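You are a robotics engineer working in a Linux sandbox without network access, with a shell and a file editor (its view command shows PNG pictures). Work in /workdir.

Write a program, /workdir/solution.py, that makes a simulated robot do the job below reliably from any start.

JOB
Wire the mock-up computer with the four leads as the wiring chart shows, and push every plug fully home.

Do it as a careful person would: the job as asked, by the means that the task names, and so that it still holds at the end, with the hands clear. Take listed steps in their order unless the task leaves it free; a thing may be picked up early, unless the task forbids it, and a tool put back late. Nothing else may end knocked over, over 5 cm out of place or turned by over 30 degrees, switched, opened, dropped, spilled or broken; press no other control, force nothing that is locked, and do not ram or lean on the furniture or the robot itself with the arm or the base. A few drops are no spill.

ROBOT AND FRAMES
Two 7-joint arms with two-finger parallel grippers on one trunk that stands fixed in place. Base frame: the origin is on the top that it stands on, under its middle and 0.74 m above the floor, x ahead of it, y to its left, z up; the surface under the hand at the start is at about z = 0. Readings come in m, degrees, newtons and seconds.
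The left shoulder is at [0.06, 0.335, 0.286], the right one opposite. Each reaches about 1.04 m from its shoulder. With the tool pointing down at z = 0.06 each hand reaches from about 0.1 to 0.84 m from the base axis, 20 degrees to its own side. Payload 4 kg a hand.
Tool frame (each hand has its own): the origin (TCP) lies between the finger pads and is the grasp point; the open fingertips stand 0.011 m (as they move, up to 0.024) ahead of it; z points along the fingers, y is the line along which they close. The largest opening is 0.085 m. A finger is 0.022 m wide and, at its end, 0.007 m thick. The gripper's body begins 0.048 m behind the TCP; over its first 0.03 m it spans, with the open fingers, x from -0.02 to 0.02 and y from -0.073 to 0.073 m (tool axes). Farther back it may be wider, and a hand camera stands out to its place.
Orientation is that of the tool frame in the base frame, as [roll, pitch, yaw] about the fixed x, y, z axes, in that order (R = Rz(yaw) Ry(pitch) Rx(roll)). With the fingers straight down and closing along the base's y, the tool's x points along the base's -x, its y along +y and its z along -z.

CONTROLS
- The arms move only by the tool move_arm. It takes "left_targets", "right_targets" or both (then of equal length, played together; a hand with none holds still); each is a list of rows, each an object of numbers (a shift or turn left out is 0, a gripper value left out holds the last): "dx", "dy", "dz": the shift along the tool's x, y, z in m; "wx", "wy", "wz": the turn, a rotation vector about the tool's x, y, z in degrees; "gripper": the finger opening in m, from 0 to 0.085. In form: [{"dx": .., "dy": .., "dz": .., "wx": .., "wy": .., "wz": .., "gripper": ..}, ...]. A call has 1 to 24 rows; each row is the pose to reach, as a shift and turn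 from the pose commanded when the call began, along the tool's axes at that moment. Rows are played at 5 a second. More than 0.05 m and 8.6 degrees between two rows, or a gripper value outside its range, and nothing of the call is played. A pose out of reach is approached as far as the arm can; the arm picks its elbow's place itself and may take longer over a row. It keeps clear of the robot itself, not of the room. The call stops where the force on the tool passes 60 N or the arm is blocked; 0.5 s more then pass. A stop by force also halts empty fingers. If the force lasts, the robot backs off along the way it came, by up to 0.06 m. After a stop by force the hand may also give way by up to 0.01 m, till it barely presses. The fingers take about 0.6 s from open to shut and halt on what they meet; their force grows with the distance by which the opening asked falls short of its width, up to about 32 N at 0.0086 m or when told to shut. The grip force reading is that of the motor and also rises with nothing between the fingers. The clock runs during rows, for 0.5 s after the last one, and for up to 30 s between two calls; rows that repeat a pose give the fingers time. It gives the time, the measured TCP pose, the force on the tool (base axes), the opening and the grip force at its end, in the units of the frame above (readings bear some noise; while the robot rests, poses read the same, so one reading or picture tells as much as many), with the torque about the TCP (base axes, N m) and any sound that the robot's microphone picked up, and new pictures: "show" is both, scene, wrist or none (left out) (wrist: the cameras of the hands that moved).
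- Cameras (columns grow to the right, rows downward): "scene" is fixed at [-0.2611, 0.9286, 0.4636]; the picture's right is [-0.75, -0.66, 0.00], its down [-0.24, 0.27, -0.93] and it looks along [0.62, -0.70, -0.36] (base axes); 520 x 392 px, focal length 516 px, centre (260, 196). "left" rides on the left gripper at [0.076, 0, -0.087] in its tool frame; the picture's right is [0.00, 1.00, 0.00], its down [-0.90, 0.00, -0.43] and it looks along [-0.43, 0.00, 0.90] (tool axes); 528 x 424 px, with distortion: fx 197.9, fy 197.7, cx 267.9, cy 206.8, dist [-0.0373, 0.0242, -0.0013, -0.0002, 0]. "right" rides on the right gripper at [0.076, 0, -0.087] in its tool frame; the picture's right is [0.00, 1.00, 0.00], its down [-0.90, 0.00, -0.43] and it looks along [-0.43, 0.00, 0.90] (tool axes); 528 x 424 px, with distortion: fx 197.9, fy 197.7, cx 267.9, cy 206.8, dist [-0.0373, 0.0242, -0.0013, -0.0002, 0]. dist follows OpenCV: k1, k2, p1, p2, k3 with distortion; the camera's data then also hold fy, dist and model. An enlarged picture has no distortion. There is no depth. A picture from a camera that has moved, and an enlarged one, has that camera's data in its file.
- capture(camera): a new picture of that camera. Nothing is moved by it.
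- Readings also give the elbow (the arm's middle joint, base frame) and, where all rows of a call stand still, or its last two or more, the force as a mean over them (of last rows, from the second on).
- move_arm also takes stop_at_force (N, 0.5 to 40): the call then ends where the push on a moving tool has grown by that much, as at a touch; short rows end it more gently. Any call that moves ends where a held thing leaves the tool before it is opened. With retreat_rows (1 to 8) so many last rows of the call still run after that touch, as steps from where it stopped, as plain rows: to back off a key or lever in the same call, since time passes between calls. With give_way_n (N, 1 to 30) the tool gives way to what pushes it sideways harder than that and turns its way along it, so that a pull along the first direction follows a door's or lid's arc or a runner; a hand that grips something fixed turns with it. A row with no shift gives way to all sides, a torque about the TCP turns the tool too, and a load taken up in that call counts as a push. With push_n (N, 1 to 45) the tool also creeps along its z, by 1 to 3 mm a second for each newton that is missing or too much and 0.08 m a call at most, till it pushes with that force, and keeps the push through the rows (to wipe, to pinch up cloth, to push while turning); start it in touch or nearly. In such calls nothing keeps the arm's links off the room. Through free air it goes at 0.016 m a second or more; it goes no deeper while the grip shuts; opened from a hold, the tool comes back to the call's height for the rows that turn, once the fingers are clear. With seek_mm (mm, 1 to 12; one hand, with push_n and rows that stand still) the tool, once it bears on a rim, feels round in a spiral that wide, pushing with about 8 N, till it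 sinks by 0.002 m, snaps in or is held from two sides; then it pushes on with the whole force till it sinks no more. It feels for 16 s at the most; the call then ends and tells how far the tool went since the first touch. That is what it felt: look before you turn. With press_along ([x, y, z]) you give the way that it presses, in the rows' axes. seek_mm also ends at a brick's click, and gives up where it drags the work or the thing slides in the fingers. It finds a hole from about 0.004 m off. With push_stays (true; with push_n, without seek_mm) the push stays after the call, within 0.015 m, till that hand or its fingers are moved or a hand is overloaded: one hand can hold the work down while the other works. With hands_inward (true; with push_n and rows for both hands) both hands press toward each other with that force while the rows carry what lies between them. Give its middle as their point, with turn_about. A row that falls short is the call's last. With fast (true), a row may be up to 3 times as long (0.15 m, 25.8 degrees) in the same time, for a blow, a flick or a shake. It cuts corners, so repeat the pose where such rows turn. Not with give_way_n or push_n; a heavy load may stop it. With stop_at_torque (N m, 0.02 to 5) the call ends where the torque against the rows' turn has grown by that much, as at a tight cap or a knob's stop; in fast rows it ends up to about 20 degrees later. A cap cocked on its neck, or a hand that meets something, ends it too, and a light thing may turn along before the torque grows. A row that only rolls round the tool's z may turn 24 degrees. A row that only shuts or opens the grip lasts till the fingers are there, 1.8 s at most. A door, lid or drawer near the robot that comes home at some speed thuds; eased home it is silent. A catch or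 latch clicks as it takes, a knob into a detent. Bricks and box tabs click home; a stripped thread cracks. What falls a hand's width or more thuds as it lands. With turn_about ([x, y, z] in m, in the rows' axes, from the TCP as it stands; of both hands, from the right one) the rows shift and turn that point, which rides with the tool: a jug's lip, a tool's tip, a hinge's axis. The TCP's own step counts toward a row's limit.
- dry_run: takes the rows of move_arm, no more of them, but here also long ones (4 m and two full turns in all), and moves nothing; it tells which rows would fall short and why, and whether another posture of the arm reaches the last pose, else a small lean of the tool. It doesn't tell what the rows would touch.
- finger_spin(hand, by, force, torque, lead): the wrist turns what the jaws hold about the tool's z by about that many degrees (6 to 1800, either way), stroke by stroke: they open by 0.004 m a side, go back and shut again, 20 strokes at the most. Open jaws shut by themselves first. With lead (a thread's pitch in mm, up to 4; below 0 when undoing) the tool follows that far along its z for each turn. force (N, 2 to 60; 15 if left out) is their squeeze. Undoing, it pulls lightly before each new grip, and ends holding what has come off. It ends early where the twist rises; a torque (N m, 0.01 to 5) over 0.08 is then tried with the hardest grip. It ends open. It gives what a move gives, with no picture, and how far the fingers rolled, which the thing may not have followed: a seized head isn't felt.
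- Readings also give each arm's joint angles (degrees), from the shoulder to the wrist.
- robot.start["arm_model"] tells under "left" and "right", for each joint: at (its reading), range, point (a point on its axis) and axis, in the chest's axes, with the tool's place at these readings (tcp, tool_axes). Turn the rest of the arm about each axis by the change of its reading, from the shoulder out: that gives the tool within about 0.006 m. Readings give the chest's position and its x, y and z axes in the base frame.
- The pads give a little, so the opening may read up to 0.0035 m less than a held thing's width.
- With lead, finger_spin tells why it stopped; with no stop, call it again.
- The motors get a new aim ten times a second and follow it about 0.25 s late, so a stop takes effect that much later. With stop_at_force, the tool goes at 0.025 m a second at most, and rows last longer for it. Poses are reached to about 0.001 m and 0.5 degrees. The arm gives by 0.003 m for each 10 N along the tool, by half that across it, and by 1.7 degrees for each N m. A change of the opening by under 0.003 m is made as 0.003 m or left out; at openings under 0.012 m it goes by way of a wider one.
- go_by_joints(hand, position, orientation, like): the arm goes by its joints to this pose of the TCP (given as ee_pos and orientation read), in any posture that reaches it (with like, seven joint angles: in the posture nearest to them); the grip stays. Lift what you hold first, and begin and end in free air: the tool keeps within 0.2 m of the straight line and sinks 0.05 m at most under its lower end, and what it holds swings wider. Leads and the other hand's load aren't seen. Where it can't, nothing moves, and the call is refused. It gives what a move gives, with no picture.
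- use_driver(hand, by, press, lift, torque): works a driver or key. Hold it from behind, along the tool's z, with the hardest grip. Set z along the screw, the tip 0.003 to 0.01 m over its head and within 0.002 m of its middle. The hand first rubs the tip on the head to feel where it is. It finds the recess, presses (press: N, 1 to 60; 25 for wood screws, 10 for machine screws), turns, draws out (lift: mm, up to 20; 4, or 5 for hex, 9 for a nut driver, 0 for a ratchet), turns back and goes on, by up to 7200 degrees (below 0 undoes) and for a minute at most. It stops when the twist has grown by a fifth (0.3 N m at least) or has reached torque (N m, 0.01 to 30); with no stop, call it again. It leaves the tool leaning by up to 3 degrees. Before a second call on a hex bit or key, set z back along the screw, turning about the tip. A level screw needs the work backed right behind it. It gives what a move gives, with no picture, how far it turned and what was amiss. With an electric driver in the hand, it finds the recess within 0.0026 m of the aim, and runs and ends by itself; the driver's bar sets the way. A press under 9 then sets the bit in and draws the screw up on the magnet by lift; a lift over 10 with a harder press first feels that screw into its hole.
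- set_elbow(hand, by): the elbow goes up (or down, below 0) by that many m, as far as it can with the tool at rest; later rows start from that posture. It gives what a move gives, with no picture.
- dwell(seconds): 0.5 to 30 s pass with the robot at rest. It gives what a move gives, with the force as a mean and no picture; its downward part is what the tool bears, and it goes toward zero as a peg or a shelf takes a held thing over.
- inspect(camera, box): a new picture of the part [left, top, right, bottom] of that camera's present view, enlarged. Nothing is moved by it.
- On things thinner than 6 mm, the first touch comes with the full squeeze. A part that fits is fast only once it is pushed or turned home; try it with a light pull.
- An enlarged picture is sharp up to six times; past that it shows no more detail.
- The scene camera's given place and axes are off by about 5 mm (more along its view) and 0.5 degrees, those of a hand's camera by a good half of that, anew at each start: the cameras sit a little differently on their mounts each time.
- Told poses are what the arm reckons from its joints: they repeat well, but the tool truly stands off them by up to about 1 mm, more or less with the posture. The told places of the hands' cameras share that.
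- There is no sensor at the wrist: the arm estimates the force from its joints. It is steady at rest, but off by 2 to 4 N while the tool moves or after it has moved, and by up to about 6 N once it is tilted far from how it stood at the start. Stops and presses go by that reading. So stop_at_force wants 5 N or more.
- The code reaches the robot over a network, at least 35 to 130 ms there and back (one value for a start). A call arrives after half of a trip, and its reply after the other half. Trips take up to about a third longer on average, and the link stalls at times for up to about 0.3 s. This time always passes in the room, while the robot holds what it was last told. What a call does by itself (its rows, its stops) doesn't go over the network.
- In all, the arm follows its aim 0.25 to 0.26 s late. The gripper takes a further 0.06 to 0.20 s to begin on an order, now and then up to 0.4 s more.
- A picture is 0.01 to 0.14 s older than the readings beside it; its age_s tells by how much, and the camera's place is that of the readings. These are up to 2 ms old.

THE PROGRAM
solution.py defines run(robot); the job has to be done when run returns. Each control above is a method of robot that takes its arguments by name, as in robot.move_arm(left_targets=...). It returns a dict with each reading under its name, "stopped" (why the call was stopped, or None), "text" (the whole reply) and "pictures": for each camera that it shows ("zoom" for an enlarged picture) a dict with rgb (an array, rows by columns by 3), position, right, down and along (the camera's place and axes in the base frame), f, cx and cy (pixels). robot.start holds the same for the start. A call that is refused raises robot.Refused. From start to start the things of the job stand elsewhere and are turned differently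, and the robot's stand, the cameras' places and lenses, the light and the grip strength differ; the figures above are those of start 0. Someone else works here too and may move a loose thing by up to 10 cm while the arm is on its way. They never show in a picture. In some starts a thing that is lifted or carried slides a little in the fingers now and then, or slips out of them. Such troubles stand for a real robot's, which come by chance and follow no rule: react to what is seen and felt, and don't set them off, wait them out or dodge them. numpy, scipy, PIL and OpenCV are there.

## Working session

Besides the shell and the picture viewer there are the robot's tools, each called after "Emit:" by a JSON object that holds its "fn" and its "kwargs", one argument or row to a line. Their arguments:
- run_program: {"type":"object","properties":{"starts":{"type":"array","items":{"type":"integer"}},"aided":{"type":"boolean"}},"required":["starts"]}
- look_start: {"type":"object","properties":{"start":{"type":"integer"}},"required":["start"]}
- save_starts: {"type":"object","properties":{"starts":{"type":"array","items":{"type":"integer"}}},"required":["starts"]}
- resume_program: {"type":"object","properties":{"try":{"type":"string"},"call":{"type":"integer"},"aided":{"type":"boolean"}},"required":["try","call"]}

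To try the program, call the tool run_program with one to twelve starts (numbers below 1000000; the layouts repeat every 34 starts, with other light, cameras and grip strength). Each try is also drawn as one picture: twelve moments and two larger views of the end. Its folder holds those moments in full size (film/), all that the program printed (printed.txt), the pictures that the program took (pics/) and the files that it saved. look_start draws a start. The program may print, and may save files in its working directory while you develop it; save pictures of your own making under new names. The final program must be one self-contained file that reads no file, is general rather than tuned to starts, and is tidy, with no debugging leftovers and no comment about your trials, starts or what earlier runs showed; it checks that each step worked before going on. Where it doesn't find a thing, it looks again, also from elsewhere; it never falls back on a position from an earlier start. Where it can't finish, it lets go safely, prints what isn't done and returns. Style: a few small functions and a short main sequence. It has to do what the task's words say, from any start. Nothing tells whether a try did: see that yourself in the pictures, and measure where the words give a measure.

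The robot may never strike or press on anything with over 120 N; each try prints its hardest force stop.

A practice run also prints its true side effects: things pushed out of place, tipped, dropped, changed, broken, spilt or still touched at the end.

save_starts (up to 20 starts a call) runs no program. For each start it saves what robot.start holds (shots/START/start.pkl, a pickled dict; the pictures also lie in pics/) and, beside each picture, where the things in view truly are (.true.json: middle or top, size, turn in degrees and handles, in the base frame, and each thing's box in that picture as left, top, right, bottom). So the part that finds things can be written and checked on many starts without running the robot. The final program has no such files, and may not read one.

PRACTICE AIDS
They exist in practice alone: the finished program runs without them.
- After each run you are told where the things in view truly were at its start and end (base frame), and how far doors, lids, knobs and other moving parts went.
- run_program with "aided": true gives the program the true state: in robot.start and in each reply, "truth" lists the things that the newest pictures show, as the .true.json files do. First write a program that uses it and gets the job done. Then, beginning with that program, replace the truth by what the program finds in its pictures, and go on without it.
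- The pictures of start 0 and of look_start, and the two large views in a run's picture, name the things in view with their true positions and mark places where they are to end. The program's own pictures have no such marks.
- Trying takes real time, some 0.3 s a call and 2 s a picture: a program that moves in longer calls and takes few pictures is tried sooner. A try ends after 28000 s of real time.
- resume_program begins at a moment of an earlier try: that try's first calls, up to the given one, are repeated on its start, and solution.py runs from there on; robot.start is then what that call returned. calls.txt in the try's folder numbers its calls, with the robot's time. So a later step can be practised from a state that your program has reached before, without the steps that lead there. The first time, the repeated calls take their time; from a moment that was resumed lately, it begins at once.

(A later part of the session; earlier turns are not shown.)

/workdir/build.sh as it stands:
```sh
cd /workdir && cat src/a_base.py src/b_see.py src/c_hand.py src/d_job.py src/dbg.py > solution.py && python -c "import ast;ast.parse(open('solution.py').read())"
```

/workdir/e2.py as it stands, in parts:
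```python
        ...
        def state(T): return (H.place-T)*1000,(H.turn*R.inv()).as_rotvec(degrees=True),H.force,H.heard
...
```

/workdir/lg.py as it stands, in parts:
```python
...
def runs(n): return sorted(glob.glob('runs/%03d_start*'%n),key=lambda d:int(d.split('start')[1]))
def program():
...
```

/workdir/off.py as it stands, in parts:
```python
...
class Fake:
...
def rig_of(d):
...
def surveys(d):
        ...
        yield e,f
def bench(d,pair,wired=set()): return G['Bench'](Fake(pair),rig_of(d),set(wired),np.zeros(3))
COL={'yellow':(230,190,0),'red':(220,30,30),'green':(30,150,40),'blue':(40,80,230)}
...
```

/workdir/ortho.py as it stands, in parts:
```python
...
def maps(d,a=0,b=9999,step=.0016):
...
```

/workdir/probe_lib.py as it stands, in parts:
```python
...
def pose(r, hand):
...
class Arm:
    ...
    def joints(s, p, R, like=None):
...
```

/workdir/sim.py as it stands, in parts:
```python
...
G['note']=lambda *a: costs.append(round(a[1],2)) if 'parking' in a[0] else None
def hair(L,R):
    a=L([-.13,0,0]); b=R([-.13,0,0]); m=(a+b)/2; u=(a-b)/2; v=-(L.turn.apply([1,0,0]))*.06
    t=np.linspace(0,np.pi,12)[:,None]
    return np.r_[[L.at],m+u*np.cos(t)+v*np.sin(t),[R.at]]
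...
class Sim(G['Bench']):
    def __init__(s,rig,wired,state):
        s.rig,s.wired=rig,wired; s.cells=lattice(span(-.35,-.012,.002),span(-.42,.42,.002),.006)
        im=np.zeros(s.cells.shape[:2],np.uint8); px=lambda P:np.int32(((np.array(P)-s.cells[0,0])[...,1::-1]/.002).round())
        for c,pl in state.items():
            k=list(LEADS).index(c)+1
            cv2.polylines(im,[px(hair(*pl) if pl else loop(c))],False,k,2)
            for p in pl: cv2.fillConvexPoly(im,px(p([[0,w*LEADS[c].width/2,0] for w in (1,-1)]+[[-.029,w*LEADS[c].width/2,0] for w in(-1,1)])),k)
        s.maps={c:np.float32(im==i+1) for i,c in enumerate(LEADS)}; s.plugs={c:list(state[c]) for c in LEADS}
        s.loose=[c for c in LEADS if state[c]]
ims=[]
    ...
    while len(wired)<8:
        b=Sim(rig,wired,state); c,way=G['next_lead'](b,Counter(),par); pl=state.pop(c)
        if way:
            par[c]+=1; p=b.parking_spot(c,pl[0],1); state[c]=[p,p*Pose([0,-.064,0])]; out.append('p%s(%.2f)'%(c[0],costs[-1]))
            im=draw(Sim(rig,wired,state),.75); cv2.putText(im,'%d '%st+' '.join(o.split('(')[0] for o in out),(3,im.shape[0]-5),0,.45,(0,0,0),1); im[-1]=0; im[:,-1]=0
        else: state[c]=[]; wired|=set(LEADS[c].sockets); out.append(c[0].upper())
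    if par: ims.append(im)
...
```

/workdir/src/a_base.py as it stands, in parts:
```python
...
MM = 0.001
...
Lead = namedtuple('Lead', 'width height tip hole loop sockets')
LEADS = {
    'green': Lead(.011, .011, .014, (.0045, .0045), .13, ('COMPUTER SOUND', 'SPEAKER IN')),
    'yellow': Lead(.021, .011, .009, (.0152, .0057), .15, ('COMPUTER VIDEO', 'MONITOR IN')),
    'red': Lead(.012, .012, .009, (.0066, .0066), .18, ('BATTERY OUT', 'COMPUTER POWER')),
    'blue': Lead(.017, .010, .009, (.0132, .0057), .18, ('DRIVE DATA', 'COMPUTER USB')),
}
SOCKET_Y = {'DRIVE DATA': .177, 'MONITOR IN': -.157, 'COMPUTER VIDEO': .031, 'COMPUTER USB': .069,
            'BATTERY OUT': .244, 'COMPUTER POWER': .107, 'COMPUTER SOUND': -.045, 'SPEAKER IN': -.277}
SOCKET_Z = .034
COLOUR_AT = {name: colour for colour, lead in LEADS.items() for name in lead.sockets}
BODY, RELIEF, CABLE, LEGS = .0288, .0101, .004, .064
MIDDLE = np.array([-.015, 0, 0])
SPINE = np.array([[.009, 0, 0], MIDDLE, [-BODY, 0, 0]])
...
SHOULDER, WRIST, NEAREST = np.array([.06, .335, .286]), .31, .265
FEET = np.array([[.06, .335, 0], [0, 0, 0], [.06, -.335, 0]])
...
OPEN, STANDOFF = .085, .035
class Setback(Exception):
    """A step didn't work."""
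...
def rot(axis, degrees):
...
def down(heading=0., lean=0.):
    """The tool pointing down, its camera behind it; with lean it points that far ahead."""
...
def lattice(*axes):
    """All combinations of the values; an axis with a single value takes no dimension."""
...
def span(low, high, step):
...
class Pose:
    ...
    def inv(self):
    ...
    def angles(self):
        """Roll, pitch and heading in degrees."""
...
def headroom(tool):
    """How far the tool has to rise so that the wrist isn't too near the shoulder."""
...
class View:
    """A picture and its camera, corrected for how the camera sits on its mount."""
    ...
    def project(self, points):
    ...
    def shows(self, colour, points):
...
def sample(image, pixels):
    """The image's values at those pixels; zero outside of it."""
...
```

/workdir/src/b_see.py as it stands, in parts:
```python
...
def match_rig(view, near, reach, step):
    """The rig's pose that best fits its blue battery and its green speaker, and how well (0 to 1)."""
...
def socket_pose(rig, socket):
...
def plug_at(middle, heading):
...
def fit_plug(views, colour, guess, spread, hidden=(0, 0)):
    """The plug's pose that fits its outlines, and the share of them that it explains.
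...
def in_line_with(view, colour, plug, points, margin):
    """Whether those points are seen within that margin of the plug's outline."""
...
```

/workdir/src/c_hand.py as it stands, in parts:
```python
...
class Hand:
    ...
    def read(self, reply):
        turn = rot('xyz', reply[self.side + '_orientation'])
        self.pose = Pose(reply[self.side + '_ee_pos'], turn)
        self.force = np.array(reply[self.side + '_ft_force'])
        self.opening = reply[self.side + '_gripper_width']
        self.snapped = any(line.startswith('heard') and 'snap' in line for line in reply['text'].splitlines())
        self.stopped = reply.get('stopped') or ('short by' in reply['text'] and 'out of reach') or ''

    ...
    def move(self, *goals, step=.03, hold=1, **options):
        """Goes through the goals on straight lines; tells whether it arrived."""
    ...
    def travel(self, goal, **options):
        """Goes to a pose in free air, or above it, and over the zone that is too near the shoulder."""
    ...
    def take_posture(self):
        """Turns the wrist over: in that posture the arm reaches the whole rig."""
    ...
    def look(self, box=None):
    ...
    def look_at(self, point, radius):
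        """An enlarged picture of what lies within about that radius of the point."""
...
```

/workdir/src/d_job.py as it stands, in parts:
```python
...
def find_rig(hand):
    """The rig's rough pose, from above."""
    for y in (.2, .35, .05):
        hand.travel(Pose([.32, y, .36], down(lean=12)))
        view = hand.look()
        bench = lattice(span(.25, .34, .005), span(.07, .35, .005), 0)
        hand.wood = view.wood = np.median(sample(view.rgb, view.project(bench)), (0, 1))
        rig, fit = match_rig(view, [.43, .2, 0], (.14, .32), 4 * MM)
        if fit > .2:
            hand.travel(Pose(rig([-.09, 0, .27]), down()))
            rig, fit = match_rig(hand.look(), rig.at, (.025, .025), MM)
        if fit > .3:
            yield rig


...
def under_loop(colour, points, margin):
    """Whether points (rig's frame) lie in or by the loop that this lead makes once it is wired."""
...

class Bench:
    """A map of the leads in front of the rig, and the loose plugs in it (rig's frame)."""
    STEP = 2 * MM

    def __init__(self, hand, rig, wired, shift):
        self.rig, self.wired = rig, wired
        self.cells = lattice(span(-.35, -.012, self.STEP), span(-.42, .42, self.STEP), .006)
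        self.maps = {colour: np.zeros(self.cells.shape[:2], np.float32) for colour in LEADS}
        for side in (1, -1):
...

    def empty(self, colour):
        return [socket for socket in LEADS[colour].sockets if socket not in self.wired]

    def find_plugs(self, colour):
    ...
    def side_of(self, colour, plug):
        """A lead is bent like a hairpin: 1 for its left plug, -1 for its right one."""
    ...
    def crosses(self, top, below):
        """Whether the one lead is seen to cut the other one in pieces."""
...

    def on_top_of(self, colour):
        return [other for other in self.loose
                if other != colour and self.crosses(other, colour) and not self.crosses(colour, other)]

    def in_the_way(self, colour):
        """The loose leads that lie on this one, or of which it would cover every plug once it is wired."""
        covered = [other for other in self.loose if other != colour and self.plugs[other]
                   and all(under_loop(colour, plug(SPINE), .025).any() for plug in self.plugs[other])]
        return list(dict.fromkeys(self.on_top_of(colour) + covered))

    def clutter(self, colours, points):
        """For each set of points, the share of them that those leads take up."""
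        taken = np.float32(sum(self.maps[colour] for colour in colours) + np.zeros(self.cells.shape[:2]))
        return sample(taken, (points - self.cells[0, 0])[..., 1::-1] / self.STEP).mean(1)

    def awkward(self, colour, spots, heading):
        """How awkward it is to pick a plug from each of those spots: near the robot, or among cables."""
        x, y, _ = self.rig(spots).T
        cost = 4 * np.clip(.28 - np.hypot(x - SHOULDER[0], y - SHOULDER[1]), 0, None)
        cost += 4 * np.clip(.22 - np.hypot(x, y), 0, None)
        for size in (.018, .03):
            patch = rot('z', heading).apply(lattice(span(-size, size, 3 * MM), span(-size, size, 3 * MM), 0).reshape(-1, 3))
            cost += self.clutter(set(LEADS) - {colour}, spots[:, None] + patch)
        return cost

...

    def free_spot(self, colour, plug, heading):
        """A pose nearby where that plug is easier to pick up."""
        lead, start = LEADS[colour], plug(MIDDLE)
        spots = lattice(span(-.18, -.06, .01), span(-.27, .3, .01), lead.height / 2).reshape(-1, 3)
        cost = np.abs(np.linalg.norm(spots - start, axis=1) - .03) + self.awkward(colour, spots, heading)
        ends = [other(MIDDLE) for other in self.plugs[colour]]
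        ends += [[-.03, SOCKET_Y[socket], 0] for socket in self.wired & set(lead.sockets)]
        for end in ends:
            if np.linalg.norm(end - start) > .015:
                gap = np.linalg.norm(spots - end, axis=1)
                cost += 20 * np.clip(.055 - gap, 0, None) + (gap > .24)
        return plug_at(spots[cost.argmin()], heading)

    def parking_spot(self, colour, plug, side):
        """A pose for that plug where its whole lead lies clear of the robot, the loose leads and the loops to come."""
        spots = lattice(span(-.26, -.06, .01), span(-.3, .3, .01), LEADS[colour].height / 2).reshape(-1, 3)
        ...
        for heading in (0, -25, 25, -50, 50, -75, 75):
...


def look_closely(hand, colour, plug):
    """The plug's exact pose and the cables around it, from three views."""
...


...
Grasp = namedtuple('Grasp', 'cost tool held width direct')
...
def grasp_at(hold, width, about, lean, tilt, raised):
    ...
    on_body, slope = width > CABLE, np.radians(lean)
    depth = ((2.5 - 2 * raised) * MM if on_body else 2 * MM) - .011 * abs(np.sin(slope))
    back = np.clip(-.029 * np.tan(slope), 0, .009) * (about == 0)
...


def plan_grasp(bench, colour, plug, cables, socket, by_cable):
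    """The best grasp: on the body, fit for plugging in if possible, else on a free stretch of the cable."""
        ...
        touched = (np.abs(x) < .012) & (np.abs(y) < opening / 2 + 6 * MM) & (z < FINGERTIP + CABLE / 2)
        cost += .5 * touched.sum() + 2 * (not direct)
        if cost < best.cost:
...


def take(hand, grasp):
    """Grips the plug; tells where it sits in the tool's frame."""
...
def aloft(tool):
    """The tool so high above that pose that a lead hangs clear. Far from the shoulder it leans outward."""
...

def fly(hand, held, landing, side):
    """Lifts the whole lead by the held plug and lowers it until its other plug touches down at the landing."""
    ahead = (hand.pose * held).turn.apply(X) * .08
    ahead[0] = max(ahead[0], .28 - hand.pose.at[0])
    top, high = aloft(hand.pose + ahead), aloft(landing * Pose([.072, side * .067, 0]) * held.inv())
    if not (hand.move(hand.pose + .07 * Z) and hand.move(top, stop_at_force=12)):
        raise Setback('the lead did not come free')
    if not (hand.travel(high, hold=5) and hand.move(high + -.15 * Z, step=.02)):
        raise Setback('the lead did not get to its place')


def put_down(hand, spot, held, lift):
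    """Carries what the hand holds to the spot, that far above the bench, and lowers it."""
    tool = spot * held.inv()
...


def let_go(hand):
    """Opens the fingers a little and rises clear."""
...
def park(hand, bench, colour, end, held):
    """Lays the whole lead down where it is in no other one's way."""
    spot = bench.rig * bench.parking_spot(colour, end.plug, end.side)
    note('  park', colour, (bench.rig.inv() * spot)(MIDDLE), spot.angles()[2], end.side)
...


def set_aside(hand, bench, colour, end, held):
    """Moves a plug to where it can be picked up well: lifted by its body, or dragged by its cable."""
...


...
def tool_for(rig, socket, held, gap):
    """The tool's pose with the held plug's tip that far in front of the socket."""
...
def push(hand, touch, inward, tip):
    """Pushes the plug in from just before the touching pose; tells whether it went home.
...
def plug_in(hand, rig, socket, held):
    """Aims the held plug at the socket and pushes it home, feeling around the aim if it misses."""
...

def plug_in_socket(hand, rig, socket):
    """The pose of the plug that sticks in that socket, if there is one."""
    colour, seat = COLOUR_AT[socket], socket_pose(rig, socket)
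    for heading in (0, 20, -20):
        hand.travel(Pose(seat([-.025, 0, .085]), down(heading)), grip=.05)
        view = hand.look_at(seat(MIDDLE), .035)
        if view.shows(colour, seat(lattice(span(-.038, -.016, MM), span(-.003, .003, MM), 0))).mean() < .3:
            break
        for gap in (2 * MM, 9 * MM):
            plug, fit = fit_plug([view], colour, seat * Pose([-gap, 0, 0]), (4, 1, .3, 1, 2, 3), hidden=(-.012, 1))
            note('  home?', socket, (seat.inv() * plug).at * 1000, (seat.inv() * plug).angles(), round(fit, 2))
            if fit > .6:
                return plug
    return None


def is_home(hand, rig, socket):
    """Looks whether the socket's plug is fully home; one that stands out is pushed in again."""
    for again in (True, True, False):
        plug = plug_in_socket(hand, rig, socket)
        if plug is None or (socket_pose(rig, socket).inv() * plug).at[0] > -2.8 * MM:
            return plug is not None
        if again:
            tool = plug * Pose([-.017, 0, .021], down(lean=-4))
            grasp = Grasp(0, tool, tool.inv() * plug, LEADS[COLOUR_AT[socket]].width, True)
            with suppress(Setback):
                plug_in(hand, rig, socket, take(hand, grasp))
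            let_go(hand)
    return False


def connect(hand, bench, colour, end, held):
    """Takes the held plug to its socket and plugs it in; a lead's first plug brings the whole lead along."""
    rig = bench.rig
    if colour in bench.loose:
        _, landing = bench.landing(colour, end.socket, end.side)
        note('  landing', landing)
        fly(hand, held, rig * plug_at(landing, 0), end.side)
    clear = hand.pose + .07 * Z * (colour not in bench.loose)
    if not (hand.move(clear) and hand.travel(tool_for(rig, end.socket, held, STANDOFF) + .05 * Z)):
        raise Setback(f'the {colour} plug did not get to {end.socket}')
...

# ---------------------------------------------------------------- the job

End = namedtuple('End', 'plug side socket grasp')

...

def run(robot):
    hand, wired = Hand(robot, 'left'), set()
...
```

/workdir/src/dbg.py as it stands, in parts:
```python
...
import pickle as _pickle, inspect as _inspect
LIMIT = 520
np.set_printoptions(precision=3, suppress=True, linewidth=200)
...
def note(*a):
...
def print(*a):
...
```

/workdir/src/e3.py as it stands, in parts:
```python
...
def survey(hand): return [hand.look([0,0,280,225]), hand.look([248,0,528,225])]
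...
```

```bash
cd /workdir && cp src/d_job.py src/d_job_v2.py && python - <<'E'
import re
def sub(path, old, new):
    s=open(path).read(); assert s.count(old)==1,(path,old,s.count(old)); open(path,'w').write(s.replace(old,new))
def between(path, a, b, new):
    s=open(path).read(); i=s.index(a); j=s.index(b,i) if b else len(s); open(path,'w').write(s[:i]+new+s[j:])
A,C,D='src/a_base.py','src/c_hand.py','src/d_job.py'
between(A,"    'yellow': Lead","}\nSOCKET_Y","""    'red': Lead(.012, .012, .009, (.0066, .0066), .18, ('BATTERY OUT', 'COMPUTER POWER')),
    'yellow': Lead(.021, .011, .009, (.0152, .0057), .165, ('COMPUTER VIDEO', 'MONITOR IN')),
    'blue': Lead(.017, .010, .009, (.0132, .0057), .19, ('DRIVE DATA', 'COMPUTER USB')),
""")
sub(A,"BODY, RELIEF, CABLE, LEGS = .0288, .0101, .004, .064","BODY, RELIEF, CABLE = .0288, .0101, .004")
sub(C,"        self.snapped =","        self.joints = reply[self.side + '_joint angles']\n        self.snapped =")
between(D,"        hand.travel(Pose([.32, y, .36]","        rig, fit = match_rig(view, [.43","""        if not hand.travel(Pose([.38, y, .36], down())):
            continue
        view = hand.look()
        bench = lattice(span(.25, .34, .005), span(.07, .35, .005), 0)
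        hand.wood = view.wood = np.median(sample(view.rgb, view.project(bench)), (0, 1))
""")
between(D,"class Bench:","    def empty(",'''def survey(hand, rig, shift):
    """Two views from above: of the bench's left half and of its right half."""
    views = []
    for side in (1, -1):
        hand.travel(Pose(rig(shift + [-.10, side * .17, .25]), down()), grip=OPEN)
        views.append(hand.look_at(rig([-.15, side * .19, 0]), .2))
    return views


def looks_taken(view, rig, socket):
    """Whether the socket's colour shows where its plug would be."""
    body = lattice(span(-BODY, -.016, MM), span(-.003, .003, MM), 0)
    return view.shows(COLOUR_AT[socket], socket_pose(rig, socket)(body)).mean() > .4


class Bench:
    """A map of the leads in front of the rig, and the loose plugs in it (rig's frame)."""
    STEP = 2 * MM

    def __init__(self, views, rig, wired):
        self.rig, self.wired = rig, wired
        self.cells = lattice(span(-.35, -.012, self.STEP), span(-.42, .42, self.STEP), .006)
        self.maps = {colour: np.zeros(self.cells.shape[:2], np.float32) for colour in LEADS}
        points, left = rig(self.cells), self.cells[..., 1] > 0
        for (view, half), colour in product(zip(views, (left, ~left)), LEADS):
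            seen = view.shows(colour, points) * half
            for socket in wired & set(LEADS[colour].sockets):
                seen[in_line_with(view, colour, socket_pose(rig, socket), points, 4 * MM)] = 0
            self.maps[colour] += seen
        self.plugs = {colour: self.find_plugs(colour) for colour in LEADS}
        self.loose = [colour for colour in LEADS if len(self.empty(colour)) == 2]
        self.unfinished = [colour for colour in LEADS if len(self.empty(colour)) == 1] + self.loose

''')
between(D,"    def on_top_of(","    def clutter(",'''    def in_the_way(self, colour):
        """The loose leads with a plug that this one would cover once it is wired."""
        return [other for other in self.loose if other != colour
                and any(under_loop(colour, plug(SPINE), .025).any() for plug in self.plugs[other])]

''')
between(D,"    def awkward(","    def free_spot(",'''    def awkward(self, colour, spots, scatter=0.):
        """How awkward it is to pick a plug from each of those spots: near the robot, or among cables."""
        x, y, _ = self.rig(spots).T
        cost = 3 * np.clip(.26 + scatter - np.hypot(x - SHOULDER[0], y - SHOULDER[1]), 0, None)
        cost += 4 * np.clip(.21 + scatter - np.hypot(x, y), 0, None)
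        patch = lattice(span(-.06, .06, 3 * MM), span(-.06, .06, 3 * MM), 0).reshape(-1, 3)
        for radius in (.02, .03, .03 + scatter):
            disc = patch[np.linalg.norm(patch, axis=1) < radius]
            cost += self.clutter(set(LEADS) - {colour}, spots[:, None] + disc)
        return cost

    def other_end(self, colour, plug, side, socket):
        """Where a lead's second plug has to land while its first goes into that socket, and what that costs.

        There is no landing if it can as well stay where it lies."""
        seat = MIDDLE + SOCKET_Y[socket] * Y
        offsets = lattice(span(-.1, -.06, .01), span(.09, .2, .01), 0).reshape(-1, 3)
        spots = seat + offsets * [1, -side, 1]
        cost = .2 + self.awkward(colour, spots, .02) + np.linalg.norm(offsets - [-.075, .12, 0], axis=1)
        options = [(cost.min(), plug_at(spots[cost.argmin()], 0))]
        for mate in self.plugs[colour]:
            if (mate is not plug and np.linalg.norm(seat - mate(MIDDLE)) < .26 and side * mate.inv()(seat)[1] > .025
                    and not any(self.crosses(other, colour) for other in self.loose if other != colour)):
                options.append((self.awkward(colour, mate(MIDDLE)[None])[0], None))
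        return min(options, key=lambda option: option[0])

''')
sub(D,"self.awkward(colour, spots, heading)\n        ends","self.awkward(colour, spots) + self.covered(colour, spots)\n        ends")
sub(D,"    def free_spot(",'''    def covered(self, colour, spots):
        """A cost for those spots where the leads that are wired before this one will lie."""
        earlier = self.unfinished[:self.unfinished.index(colour)]
        return sum(weight * under_loop(other, spots, margin)
                   for other in earlier for margin, weight in ((.045, 1), (.06, .15), (.075, .1)))

    def free_spot(''')
between(D,"    def parking_spot(","def look_closely(",'''    def parking_spots(self, colour, side):
        """Poses for a lead's held plug and its other one where it lies clear of the robot and the other leads."""
        spots = lattice(span(-.24, -.06, .01), span(-.3, .3, .01), LEADS[colour].height / 2).reshape(-1, 3)
        place, choices = self.unfinished.index(colour), []
        held_cost = self.awkward(colour, spots) + self.covered(colour, spots)
        for heading, width in product((0, -25, 25, -50, 50, -75, 75), (.07, .11)):
            turn = rot('z', heading)
            mates = spots + turn.apply([-.01, -side * width, 0])
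            hairpin = lattice(span(-.17, .025, .005), -side * span(-.015, width + .02, .005), 0).reshape(-1, 3)
            area = spots[:, None] + turn.apply(hairpin)
            cost = abs(heading) / 300 + held_cost + self.awkward(colour, mates, .02) + self.covered(colour, mates)
            cost += np.minimum(.6, 30 * self.clutter(self.unfinished[:place], area))
            cost += 3 * self.clutter(self.unfinished[place + 1:], area)
            cost += 3 * ((np.abs(area[..., 1]) > .33) | (area[..., 0] > -.034)).any(1)
            for foot in FEET:
                cost += 3 * (np.linalg.norm(area - self.rig.inv()(foot), axis=-1) < .08).any(1)
            best = cost.argmin()
            choices.append((cost[best], plug_at(spots[best], heading), plug_at(mates[best], heading)))
        note('   parking cost', min(c[0] for c in choices))
        return min(choices, key=lambda choice: choice[0])[1:]


''')
sub(D,"if on_body else 2 * MM)","if on_body else 6 * MM)")
sub(D,"cost += .5 * touched.sum() + 2 * (not direct)","cost += .7 * touched.sum() + 2 * (not direct)")
between(D,"def fly(","def put_down(",'''def fly(hand, held, landing, side):
    """Lifts the whole lead by the held plug, lowers its other plug onto the landing, and lays it out sideways."""
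    ahead = (hand.pose * held).turn.apply(X) * .06
    ahead[0] = max(ahead[0], .28 - hand.pose.at[0])
    top, high = aloft(hand.pose + ahead), aloft(landing * Pose([.055, -side * .02, 0]) * held.inv())
    low = landing * Pose([.035, side * .13, .055]) * held.inv()
    if not (hand.move(hand.pose + .07 * Z) and hand.move(top, stop_at_force=12)):
        raise Setback('the lead did not come free')
    if not (hand.travel(high, hold=6) and hand.move(high + -.07 * Z, low + headroom(low) * Z, step=.02)):
        raise Setback('the lead did not get to its place')


''')
between(D,"    spot = bench.rig * bench.parking_spot","def set_aside(",'''    spot, landing = bench.parking_spots(colour, end.side)
    note('  park', colour, spot(MIDDLE), landing(MIDDLE), spot.angles()[2], end.side)
    fly(hand, held, bench.rig * landing, end.side)
    put_down(hand, bench.rig * spot, held, .05)


''')
between(D,"def plug_in_socket(","# ---------------------------------------------------------------- the job",'''def plug_in_socket(hand, rig, socket):
    """The pose of the plug that sticks in that socket, if there is one."""
    colour, seat = COLOUR_AT[socket], socket_pose(rig, socket)
    for heading in (0, 20, -20):
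        hand.travel(Pose(seat([-.025, 0, .085]), down(heading)), grip=.05)
        view = hand.look_at(seat(MIDDLE), .035)
        if not looks_taken(view, rig, socket):
            break
        for gap in (2 * MM, 9 * MM):
            plug, fit = fit_plug([view], colour, seat * Pose([-gap, 0, 0]), (4, 1, .3, 1, 2, 3), hidden=(-.012, 1))
            note('  home?', socket, (seat.inv() * plug).at * 1000, (seat.inv() * plug).angles(), round(fit, 2))
            if fit > .6:
                return plug
    return None


def is_home(hand, rig, socket):
    """Looks whether the socket's plug is fully home; one that stands out is pushed in again."""
    lead = LEADS[COLOUR_AT[socket]]
    for again in (True, True, True, False):
        plug = plug_in_socket(hand, rig, socket)
        if plug is None or (socket_pose(rig, socket).inv() * plug).at[0] > -2.8 * MM:
            return plug is not None
        if again:
            tool = plug * Pose([-.017, 0, .021], down(lean=-4))
            with suppress(Setback):
                held = take(hand, Grasp(0, tool, tool.inv() * plug, lead.width, True))
                if not push(hand, tool_for(rig, socket, held, 0), rig.turn.apply(X), lead.tip):
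                    plug_in(hand, rig, socket, held)
            let_go(hand)
    return False


def connect(hand, bench, colour, end, held):
    """Takes the held plug to its socket, with the whole lead if that has to move, and plugs it in."""
    rig = bench.rig
    if end.landing:
        note('  landing', end.landing(MIDDLE))
        fly(hand, held, rig * end.landing, end.side)
    clear = hand.pose + Z * max(0, .1 - hand.pose.at[2])
    if not (hand.move(clear) and hand.travel(tool_for(rig, end.socket, held, STANDOFF) + .05 * Z)):
        raise Setback(f'the {colour} plug did not get to {end.socket}')
    plug_in(hand, rig, end.socket, held)


''')
between(D,"End = namedtuple(","def run(robot)",'''End = namedtuple('End', 'cost plug side socket landing grasp')


def look_around(hand, rig, wired, shift):
    """Maps the bench; a socket that doesn't look as expected gets a close look."""
    if hand.joints[1] < 0:
        hand.take_posture()
    views = survey(hand, rig, shift)
    for socket, y in SOCKET_Y.items():
        if looks_taken(views[y < 0], rig, socket) != (socket in wired):
            note('  doubt', socket, socket in wired)
            (wired.add if is_home(hand, rig, socket) else wired.discard)(socket)
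    return Bench(views, rig, wired)


def next_lead(bench, parkings):
    """The lead to work on, and whether it only has to make way."""
    colour = min(bench.unfinished, key=lambda colour: (colour in bench.loose, bool(bench.in_the_way(colour))))
    blocking = [other for other in bench.in_the_way(colour) if parkings[other] < 3]
    return (blocking[-1], True) if blocking else (colour, False)


def choose_end(hand, bench, colour, attempt):
    """The lead's handiest plug, with its socket and a grasp. Each new attempt goes about it in another way."""
    sockets, ends, inspected = bench.empty(colour), [], []
    for plug in bench.plugs[colour]:
        side = bench.side_of(colour, plug)
        socket = sockets[0 if side > 0 else -1]
        cost, landing = bench.other_end(colour, plug, side, socket) if colour in bench.loose else (0, None)
        ends.append(End(cost + bench.awkward(colour, plug(MIDDLE)[None])[0], plug, side, socket, landing, None))
    note('  ends', [(round(float(e.cost), 2), e.side, bool(e.landing)) for e in ends])
    for end in sorted(ends, key=lambda end: end.cost, reverse=attempt % 2 == 1):
        plug, cables = look_closely(hand, colour, bench.rig * end.plug)
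        grasp = plan_grasp(bench, colour, plug, cables, end.socket, by_cable=attempt % 3 == 2)
        if grasp.tool is not None:
            inspected.append(end._replace(plug=bench.rig.inv() * plug, grasp=grasp))
        if grasp.cost < 1.5:
            break
    if not inspected:
        raise Setback(f'no {colour} plug is in sight and in reach')
    return min(inspected, key=lambda end: end.grasp.cost)


def work_on(hand, bench, colour, make_way, attempt):
    """One step for this lead: it is parked, or one of its plugs is laid ready or plugged in."""
    end = choose_end(hand, bench, colour, attempt)
    step = connect if end.grasp.direct and not make_way else park if colour in bench.loose else set_aside
    note('  ->', step.__name__, end.socket, end.side)
    held = take(hand, end.grasp)
    try:
        step(hand, bench, colour, end, held)
    except Setback:
        if hand.opening > 2 * MM and 'left the tool' not in hand.stopped:
            hand.move(hand.pose + X * min(0, -.06 - bench.rig.inv()(hand.pose.at)[0]))
            put_down(hand, bench.rig * bench.free_spot(colour, bench.rig.inv() * hand.pose * held, 0), held, .07)
        raise
    let_go(hand)
    if step is connect:
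        if not is_home(hand, bench.rig, end.socket):
            raise Setback(f'the {colour} plug did not stay in {end.socket}')
        bench.wired.add(end.socket)


def wire(hand, rig, wired):
    """Works through the leads, looking anew before each step, and checks every plug at the end."""
    attempt, parkings = 0, Counter()
    shifts = np.array([(0, 0, 0), (-.05, .06, .03), (-.05, -.06, .03)])
    for _ in range(50):
        bench = look_around(hand, rig, wired, shifts[attempt % 3])
        try:
            if bench.unfinished:
                colour, make_way = next_lead(bench, parkings)
                note('==', colour, 'PARK' if make_way else 'WIRE', 'call', hand.robot.calls, 't', hand.robot.last['time'], {c: bench.in_the_way(c) for c in bench.loose})
                work_on(hand, bench, colour, make_way, attempt)
                parkings[colour] += make_way
            attempt = 0
        except Setback as setback:
            print(f'Trying again: {setback}.')
            attempt += 1
            let_go(hand)
        if len(wired) == len(SOCKET_Y):
            wired -= {socket for socket in sorted(wired, key=SOCKET_Y.get) if not is_home(hand, rig, socket)}
        if len(wired) == len(SOCKET_Y):
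            return


''')
E
sh build.sh && python -c "
from lg import *
G=program(); print('ok')"; python - <<'E'
import re
s=open('/workdir/off.py').read()
s=s.replace("def bench(d,pair,wired=set()): return G['Bench'](Fake(pair),rig_of(d),set(wired),np.zeros(3))","def views(pair): return [View(e['picture'],e['mount'],e['wood']) for e in pair]\ndef bench(d,pair,wired=set()): return G['Bench'](views(pair),rig_of(d),set(wired))")
open('/workdir/off.py','w').write(s)
E
cat > t15.py <<'E'
from off import *
for d in runs(17)+runs(19):
    try: rig=rig_of(d)
    except: continue
    S=[]
    for pair in surveys(d):
        V=views(pair)
        for s,y in G['SOCKET_Y'].items():
            body=G['lattice'](G['span'](-.0288,-.016,.001),G['span'](-.003,.003,.001),0)
            S.append(V[y<0].shows(G['COLOUR_AT'][s],G['socket_pose'](rig,s)(body)).mean())
    print(d,np.histogram(S,np.linspace(0,1,11))[0])
E
python t15.py
```

```text
ok
runs/017_start0 [53  0  0  0  0  0  0  0  0 35]
runs/017_start1 [53  0  0  0  0  0  0  0  0 35]
runs/017_start3 [ 72   0   0   0   0   0   0   0   0 120]
runs/017_start9 [59  0  0  0  0  0  0  0  0 37]
runs/017_start15 [ 82   0   0   0   0   0   0   0   4 106]
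runs/017_start25 [87  0  0  0  0  0  0  0  0 65]
runs/019_start0 [85  0  0  0  0  0  0  0  0 43]
runs/019_start1 [105   0   0   0   0   0   0   0   0  55]
runs/019_start3 [121   0   0   0   0   0   0   0   0  47]
runs/019_start12 [92  0  0  0  0  0  0  0  0 52]
runs/019_start24 [0 0 0 0 0 0 0 0 0 0]
runs/019_start25 [58  0  0  0  0  0  0  0  0 54]
```

```bash
cd /workdir && python - <<'E'
s=open('sim.py').read()
s=s.replace("s.loose=[c for c in LEADS if state[c]]","s.loose=[c for c in LEADS if state[c]]; s.unfinished=list(s.loose)")
s=s.replace("G['next_lead'](b,Counter(),par)","G['next_lead'](b,par)")
s=s.replace("p=b.parking_spot(c,pl[0],1); state[c]=[p,p*Pose([0,-.064,0])]","side=1 if st%2 else -1; p,m=b.parking_spots(c,side); m=plug_at(m(MIDDLE),m.angles()[2]-30*side); state[c]=[p,m][::side]")
s=s.replace("else: state[c]=[]; wired|=set(LEADS[c].sockets); out.append(c[0].upper())","""else:
            o=min([b.other_end(c,p,sd,k) for p,sd,k in zip(pl,(1,-1),LEADS[c].sockets)],key=lambda o:o[0])
            state[c]=[]; wired|=set(LEADS[c].sockets); out.append(c[0].upper()+('^' if o[1] else '')+'(%.2f)'%o[0])""")
s=s.replace("def hair(L,R):\n    a=L([-.13,0,0]); b=R([-.13,0,0]); m=(a+b)/2; u=(a-b)/2; v=-(L.turn.apply([1,0,0]))*.06","def hair(L,R):\n    a=L([-.13,0,0]); b=R([-.13,0,0]); m=(a+b)/2; u=(a-b)/2; v=-(L.turn.apply([1,0,0])+R.turn.apply([1,0,0]))*.02")
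open('sim.py','w').write(s)
E
time python sim.py $(seq 0 33) 2>&1 | tail -40
```

```text
0 [0.42 0.38] pb(0.00) G(0.00) py(0.00) R(0.00) Y^(0.24) B^(0.21) 7
1 [0.42 0.34] pb(0.10) G^(0.21) Y^(0.24) R(0.00) B^(0.21) 3
2 [0.42 0.04] pb(0.00) G(0.00) py(0.00) R(0.00) Y^(0.23) B^(0.21) 6
3 [0.42 0.04] pb(0.00) G(0.00) py(0.00) R(0.00) Y(0.00) B^(0.21) 6
4 [0.42 0.24] pb(0.10) G(0.00) py(0.01) R(0.00) Y(0.00) B^(0.21) 6
5 [0.42 0.04] pb(0.00) G(0.00) py(0.00) R(0.00) Y(0.00) B^(0.21) 5
6 [0.42 0.04] pb(0.00) G(0.00) py(0.00) R(0.00) Y(0.00) B^(0.21) 5
7 [0.42 0.18] pb(0.10) G(0.00) py(0.00) R(0.00) Y(0.00) B^(0.22) 5
8 [0.42 0.24] pb(0.10) G(0.00) Y^(0.23) R(0.00) B^(0.21) 3
9 [0.42 0.18] pb(0.10) G(0.00) py(0.00) R(0.00) Y(0.00) B^(0.22) 6
10 [0.42 0.24] pb(0.10) G(0.00) py(0.01) R(0.00) Y(0.00) B^(0.21) 5
11 [0.42 0.24] pb(0.10) G(0.00) py(0.00) R(0.00) Y(0.00) B^(0.21) 5
12 [0.42 0.04] pb(0.00) G^(0.21) py(0.00) R(0.00) Y(0.00) B^(0.21) 5
13 [0.42 0.04] pb(0.00) G(0.00) Y^(0.23) R(0.00) B^(0.21) 3
14 [0.47 0.18] pb(0.00) G^(0.21) py(0.00) R(0.00) Y(0.00) B^(0.21) 5
15 [0.37 0.34] pb(0.42) G(0.00) py(0.00) R(0.00) Y(0.00) B^(0.21) 5
16 [0.42 0.04] pb(0.00) G(0.00) Y^(0.23) R(0.00) B^(0.21) 3
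17 [0.42 0.04] pb(0.00) G^(0.21) py(0.00) R(0.00) Y(0.00) B^(0.21) 6
18 [0.42 0.04] pb(0.00) G(0.00) Y^(0.23) R(0.00) B^(0.21) 3
19 [0.42 0.04] pb(0.00) G(0.00) Y^(0.24) R(0.00) B^(0.21) 3
20 [0.42 0.04] pb(0.00) G(0.00) py(0.00) R(0.00) Y(0.00) B^(0.21) 6
21 [0.42 0.28] pb(0.10) G(0.10) Y^(0.24) R(0.00) B^(0.21) 3
22 [0.42 0.04] pb(0.00) G(0.00) Y^(0.23) R(0.00) B^(0.21) 3
23 [0.42 0.04] pb(0.00) G^(0.21) py(0.00) R^(0.21) Y(0.00) B^(0.21) 6
24 [0.42 0.04] pb(0.00) G^(0.21) Y^(0.23) R(0.00) B^(0.21) 3
25 [0.37 0.18] pb(0.47) G^(0.21) Y^(0.26) R(0.09) B^(0.35) 3
26 [0.42 0.04] pb(0.00) G(0.00) py(0.00) R(0.00) Y(0.00) B^(0.21) 5
27 [0.42 0.28] pb(0.10) G^(0.21) py(0.00) R(0.00) Y(0.00) B^(0.21) 6
28 [0.42 0.04] pb(0.00) G(0.00) Y^(0.23) R(0.00) B^(0.21) 3
29 [0.42 0.04] pb(0.00) G(0.00) Y^(0.23) R(0.00) B^(0.21) 3
30 [0.42 0.04] pb(0.00) G^(0.21) py(0.00) R(0.00) Y(0.00) B^(0.21) 6
31 [0.42 0.04] pb(0.00) G^(0.21) py(0.00) R(0.00) Y(0.00) B^(0.21) 6
32 [0.42 0.28] pb(0.10) G(0.00) py(0.01) R(0.00) Y(0.00) B^(0.21) 8
33 [0.42 0.02] pb(0.00) G(0.00) Y^(0.24) R(0.00) B^(0.21) 3
real	2m39.584s
user	2m31.811s
sys	0m21.125s
```

View /workdir/v/s.png

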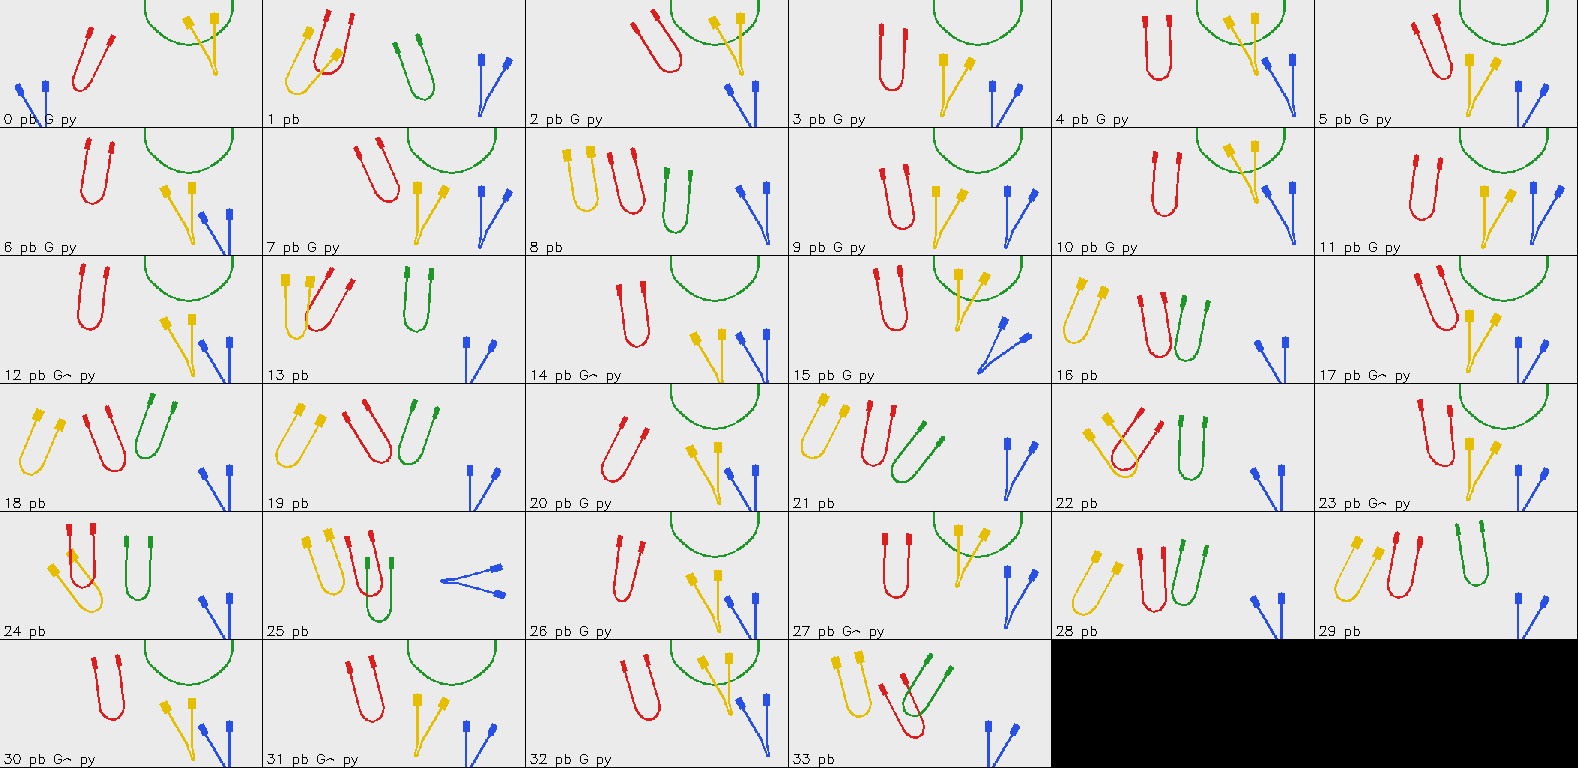

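```bash
cd /workdir && cat > ed.py <<'E'
def sub(path, old, new):
    s=open(path).read(); assert s.count(old)==1,(path,old,s.count(old)); open(path,'w').write(s.replace(old,new))
def between(path, a, b, new):
    s=open(path).read(); i=s.index(a); j=s.index(b,i) if b else len(s); open(path,'w').write(s[:i]+new+s[j:])
A,B,C,D='src/a_base.py','src/b_see.py','src/c_hand.py','src/d_job.py'
E
python - <<'E'
from ed import *
between(D,"        x, y, _ = self.rig(spots).T\n        cost = 3","        patch = lattice(span(-.06","""        cost = sum(3 * np.clip(radius + scatter - np.linalg.norm(self.rig(spots) - foot, axis=1), 0, None)
                   for foot, radius in zip(FEET, (.26, .21, .21)))
""")
sub(D,"held_cost = self.awkward(colour, spots) + self.covered(colour, spots)","held_cost = self.awkward(colour, spots) + self.covered(colour, spots) - .1 * spots[:, 0] * (spots[:, 0] < -.12)")
sub('src/dbg.py','LIMIT = 520','LIMIT = 600')
E
sh build.sh
```

```text
(no output)
```

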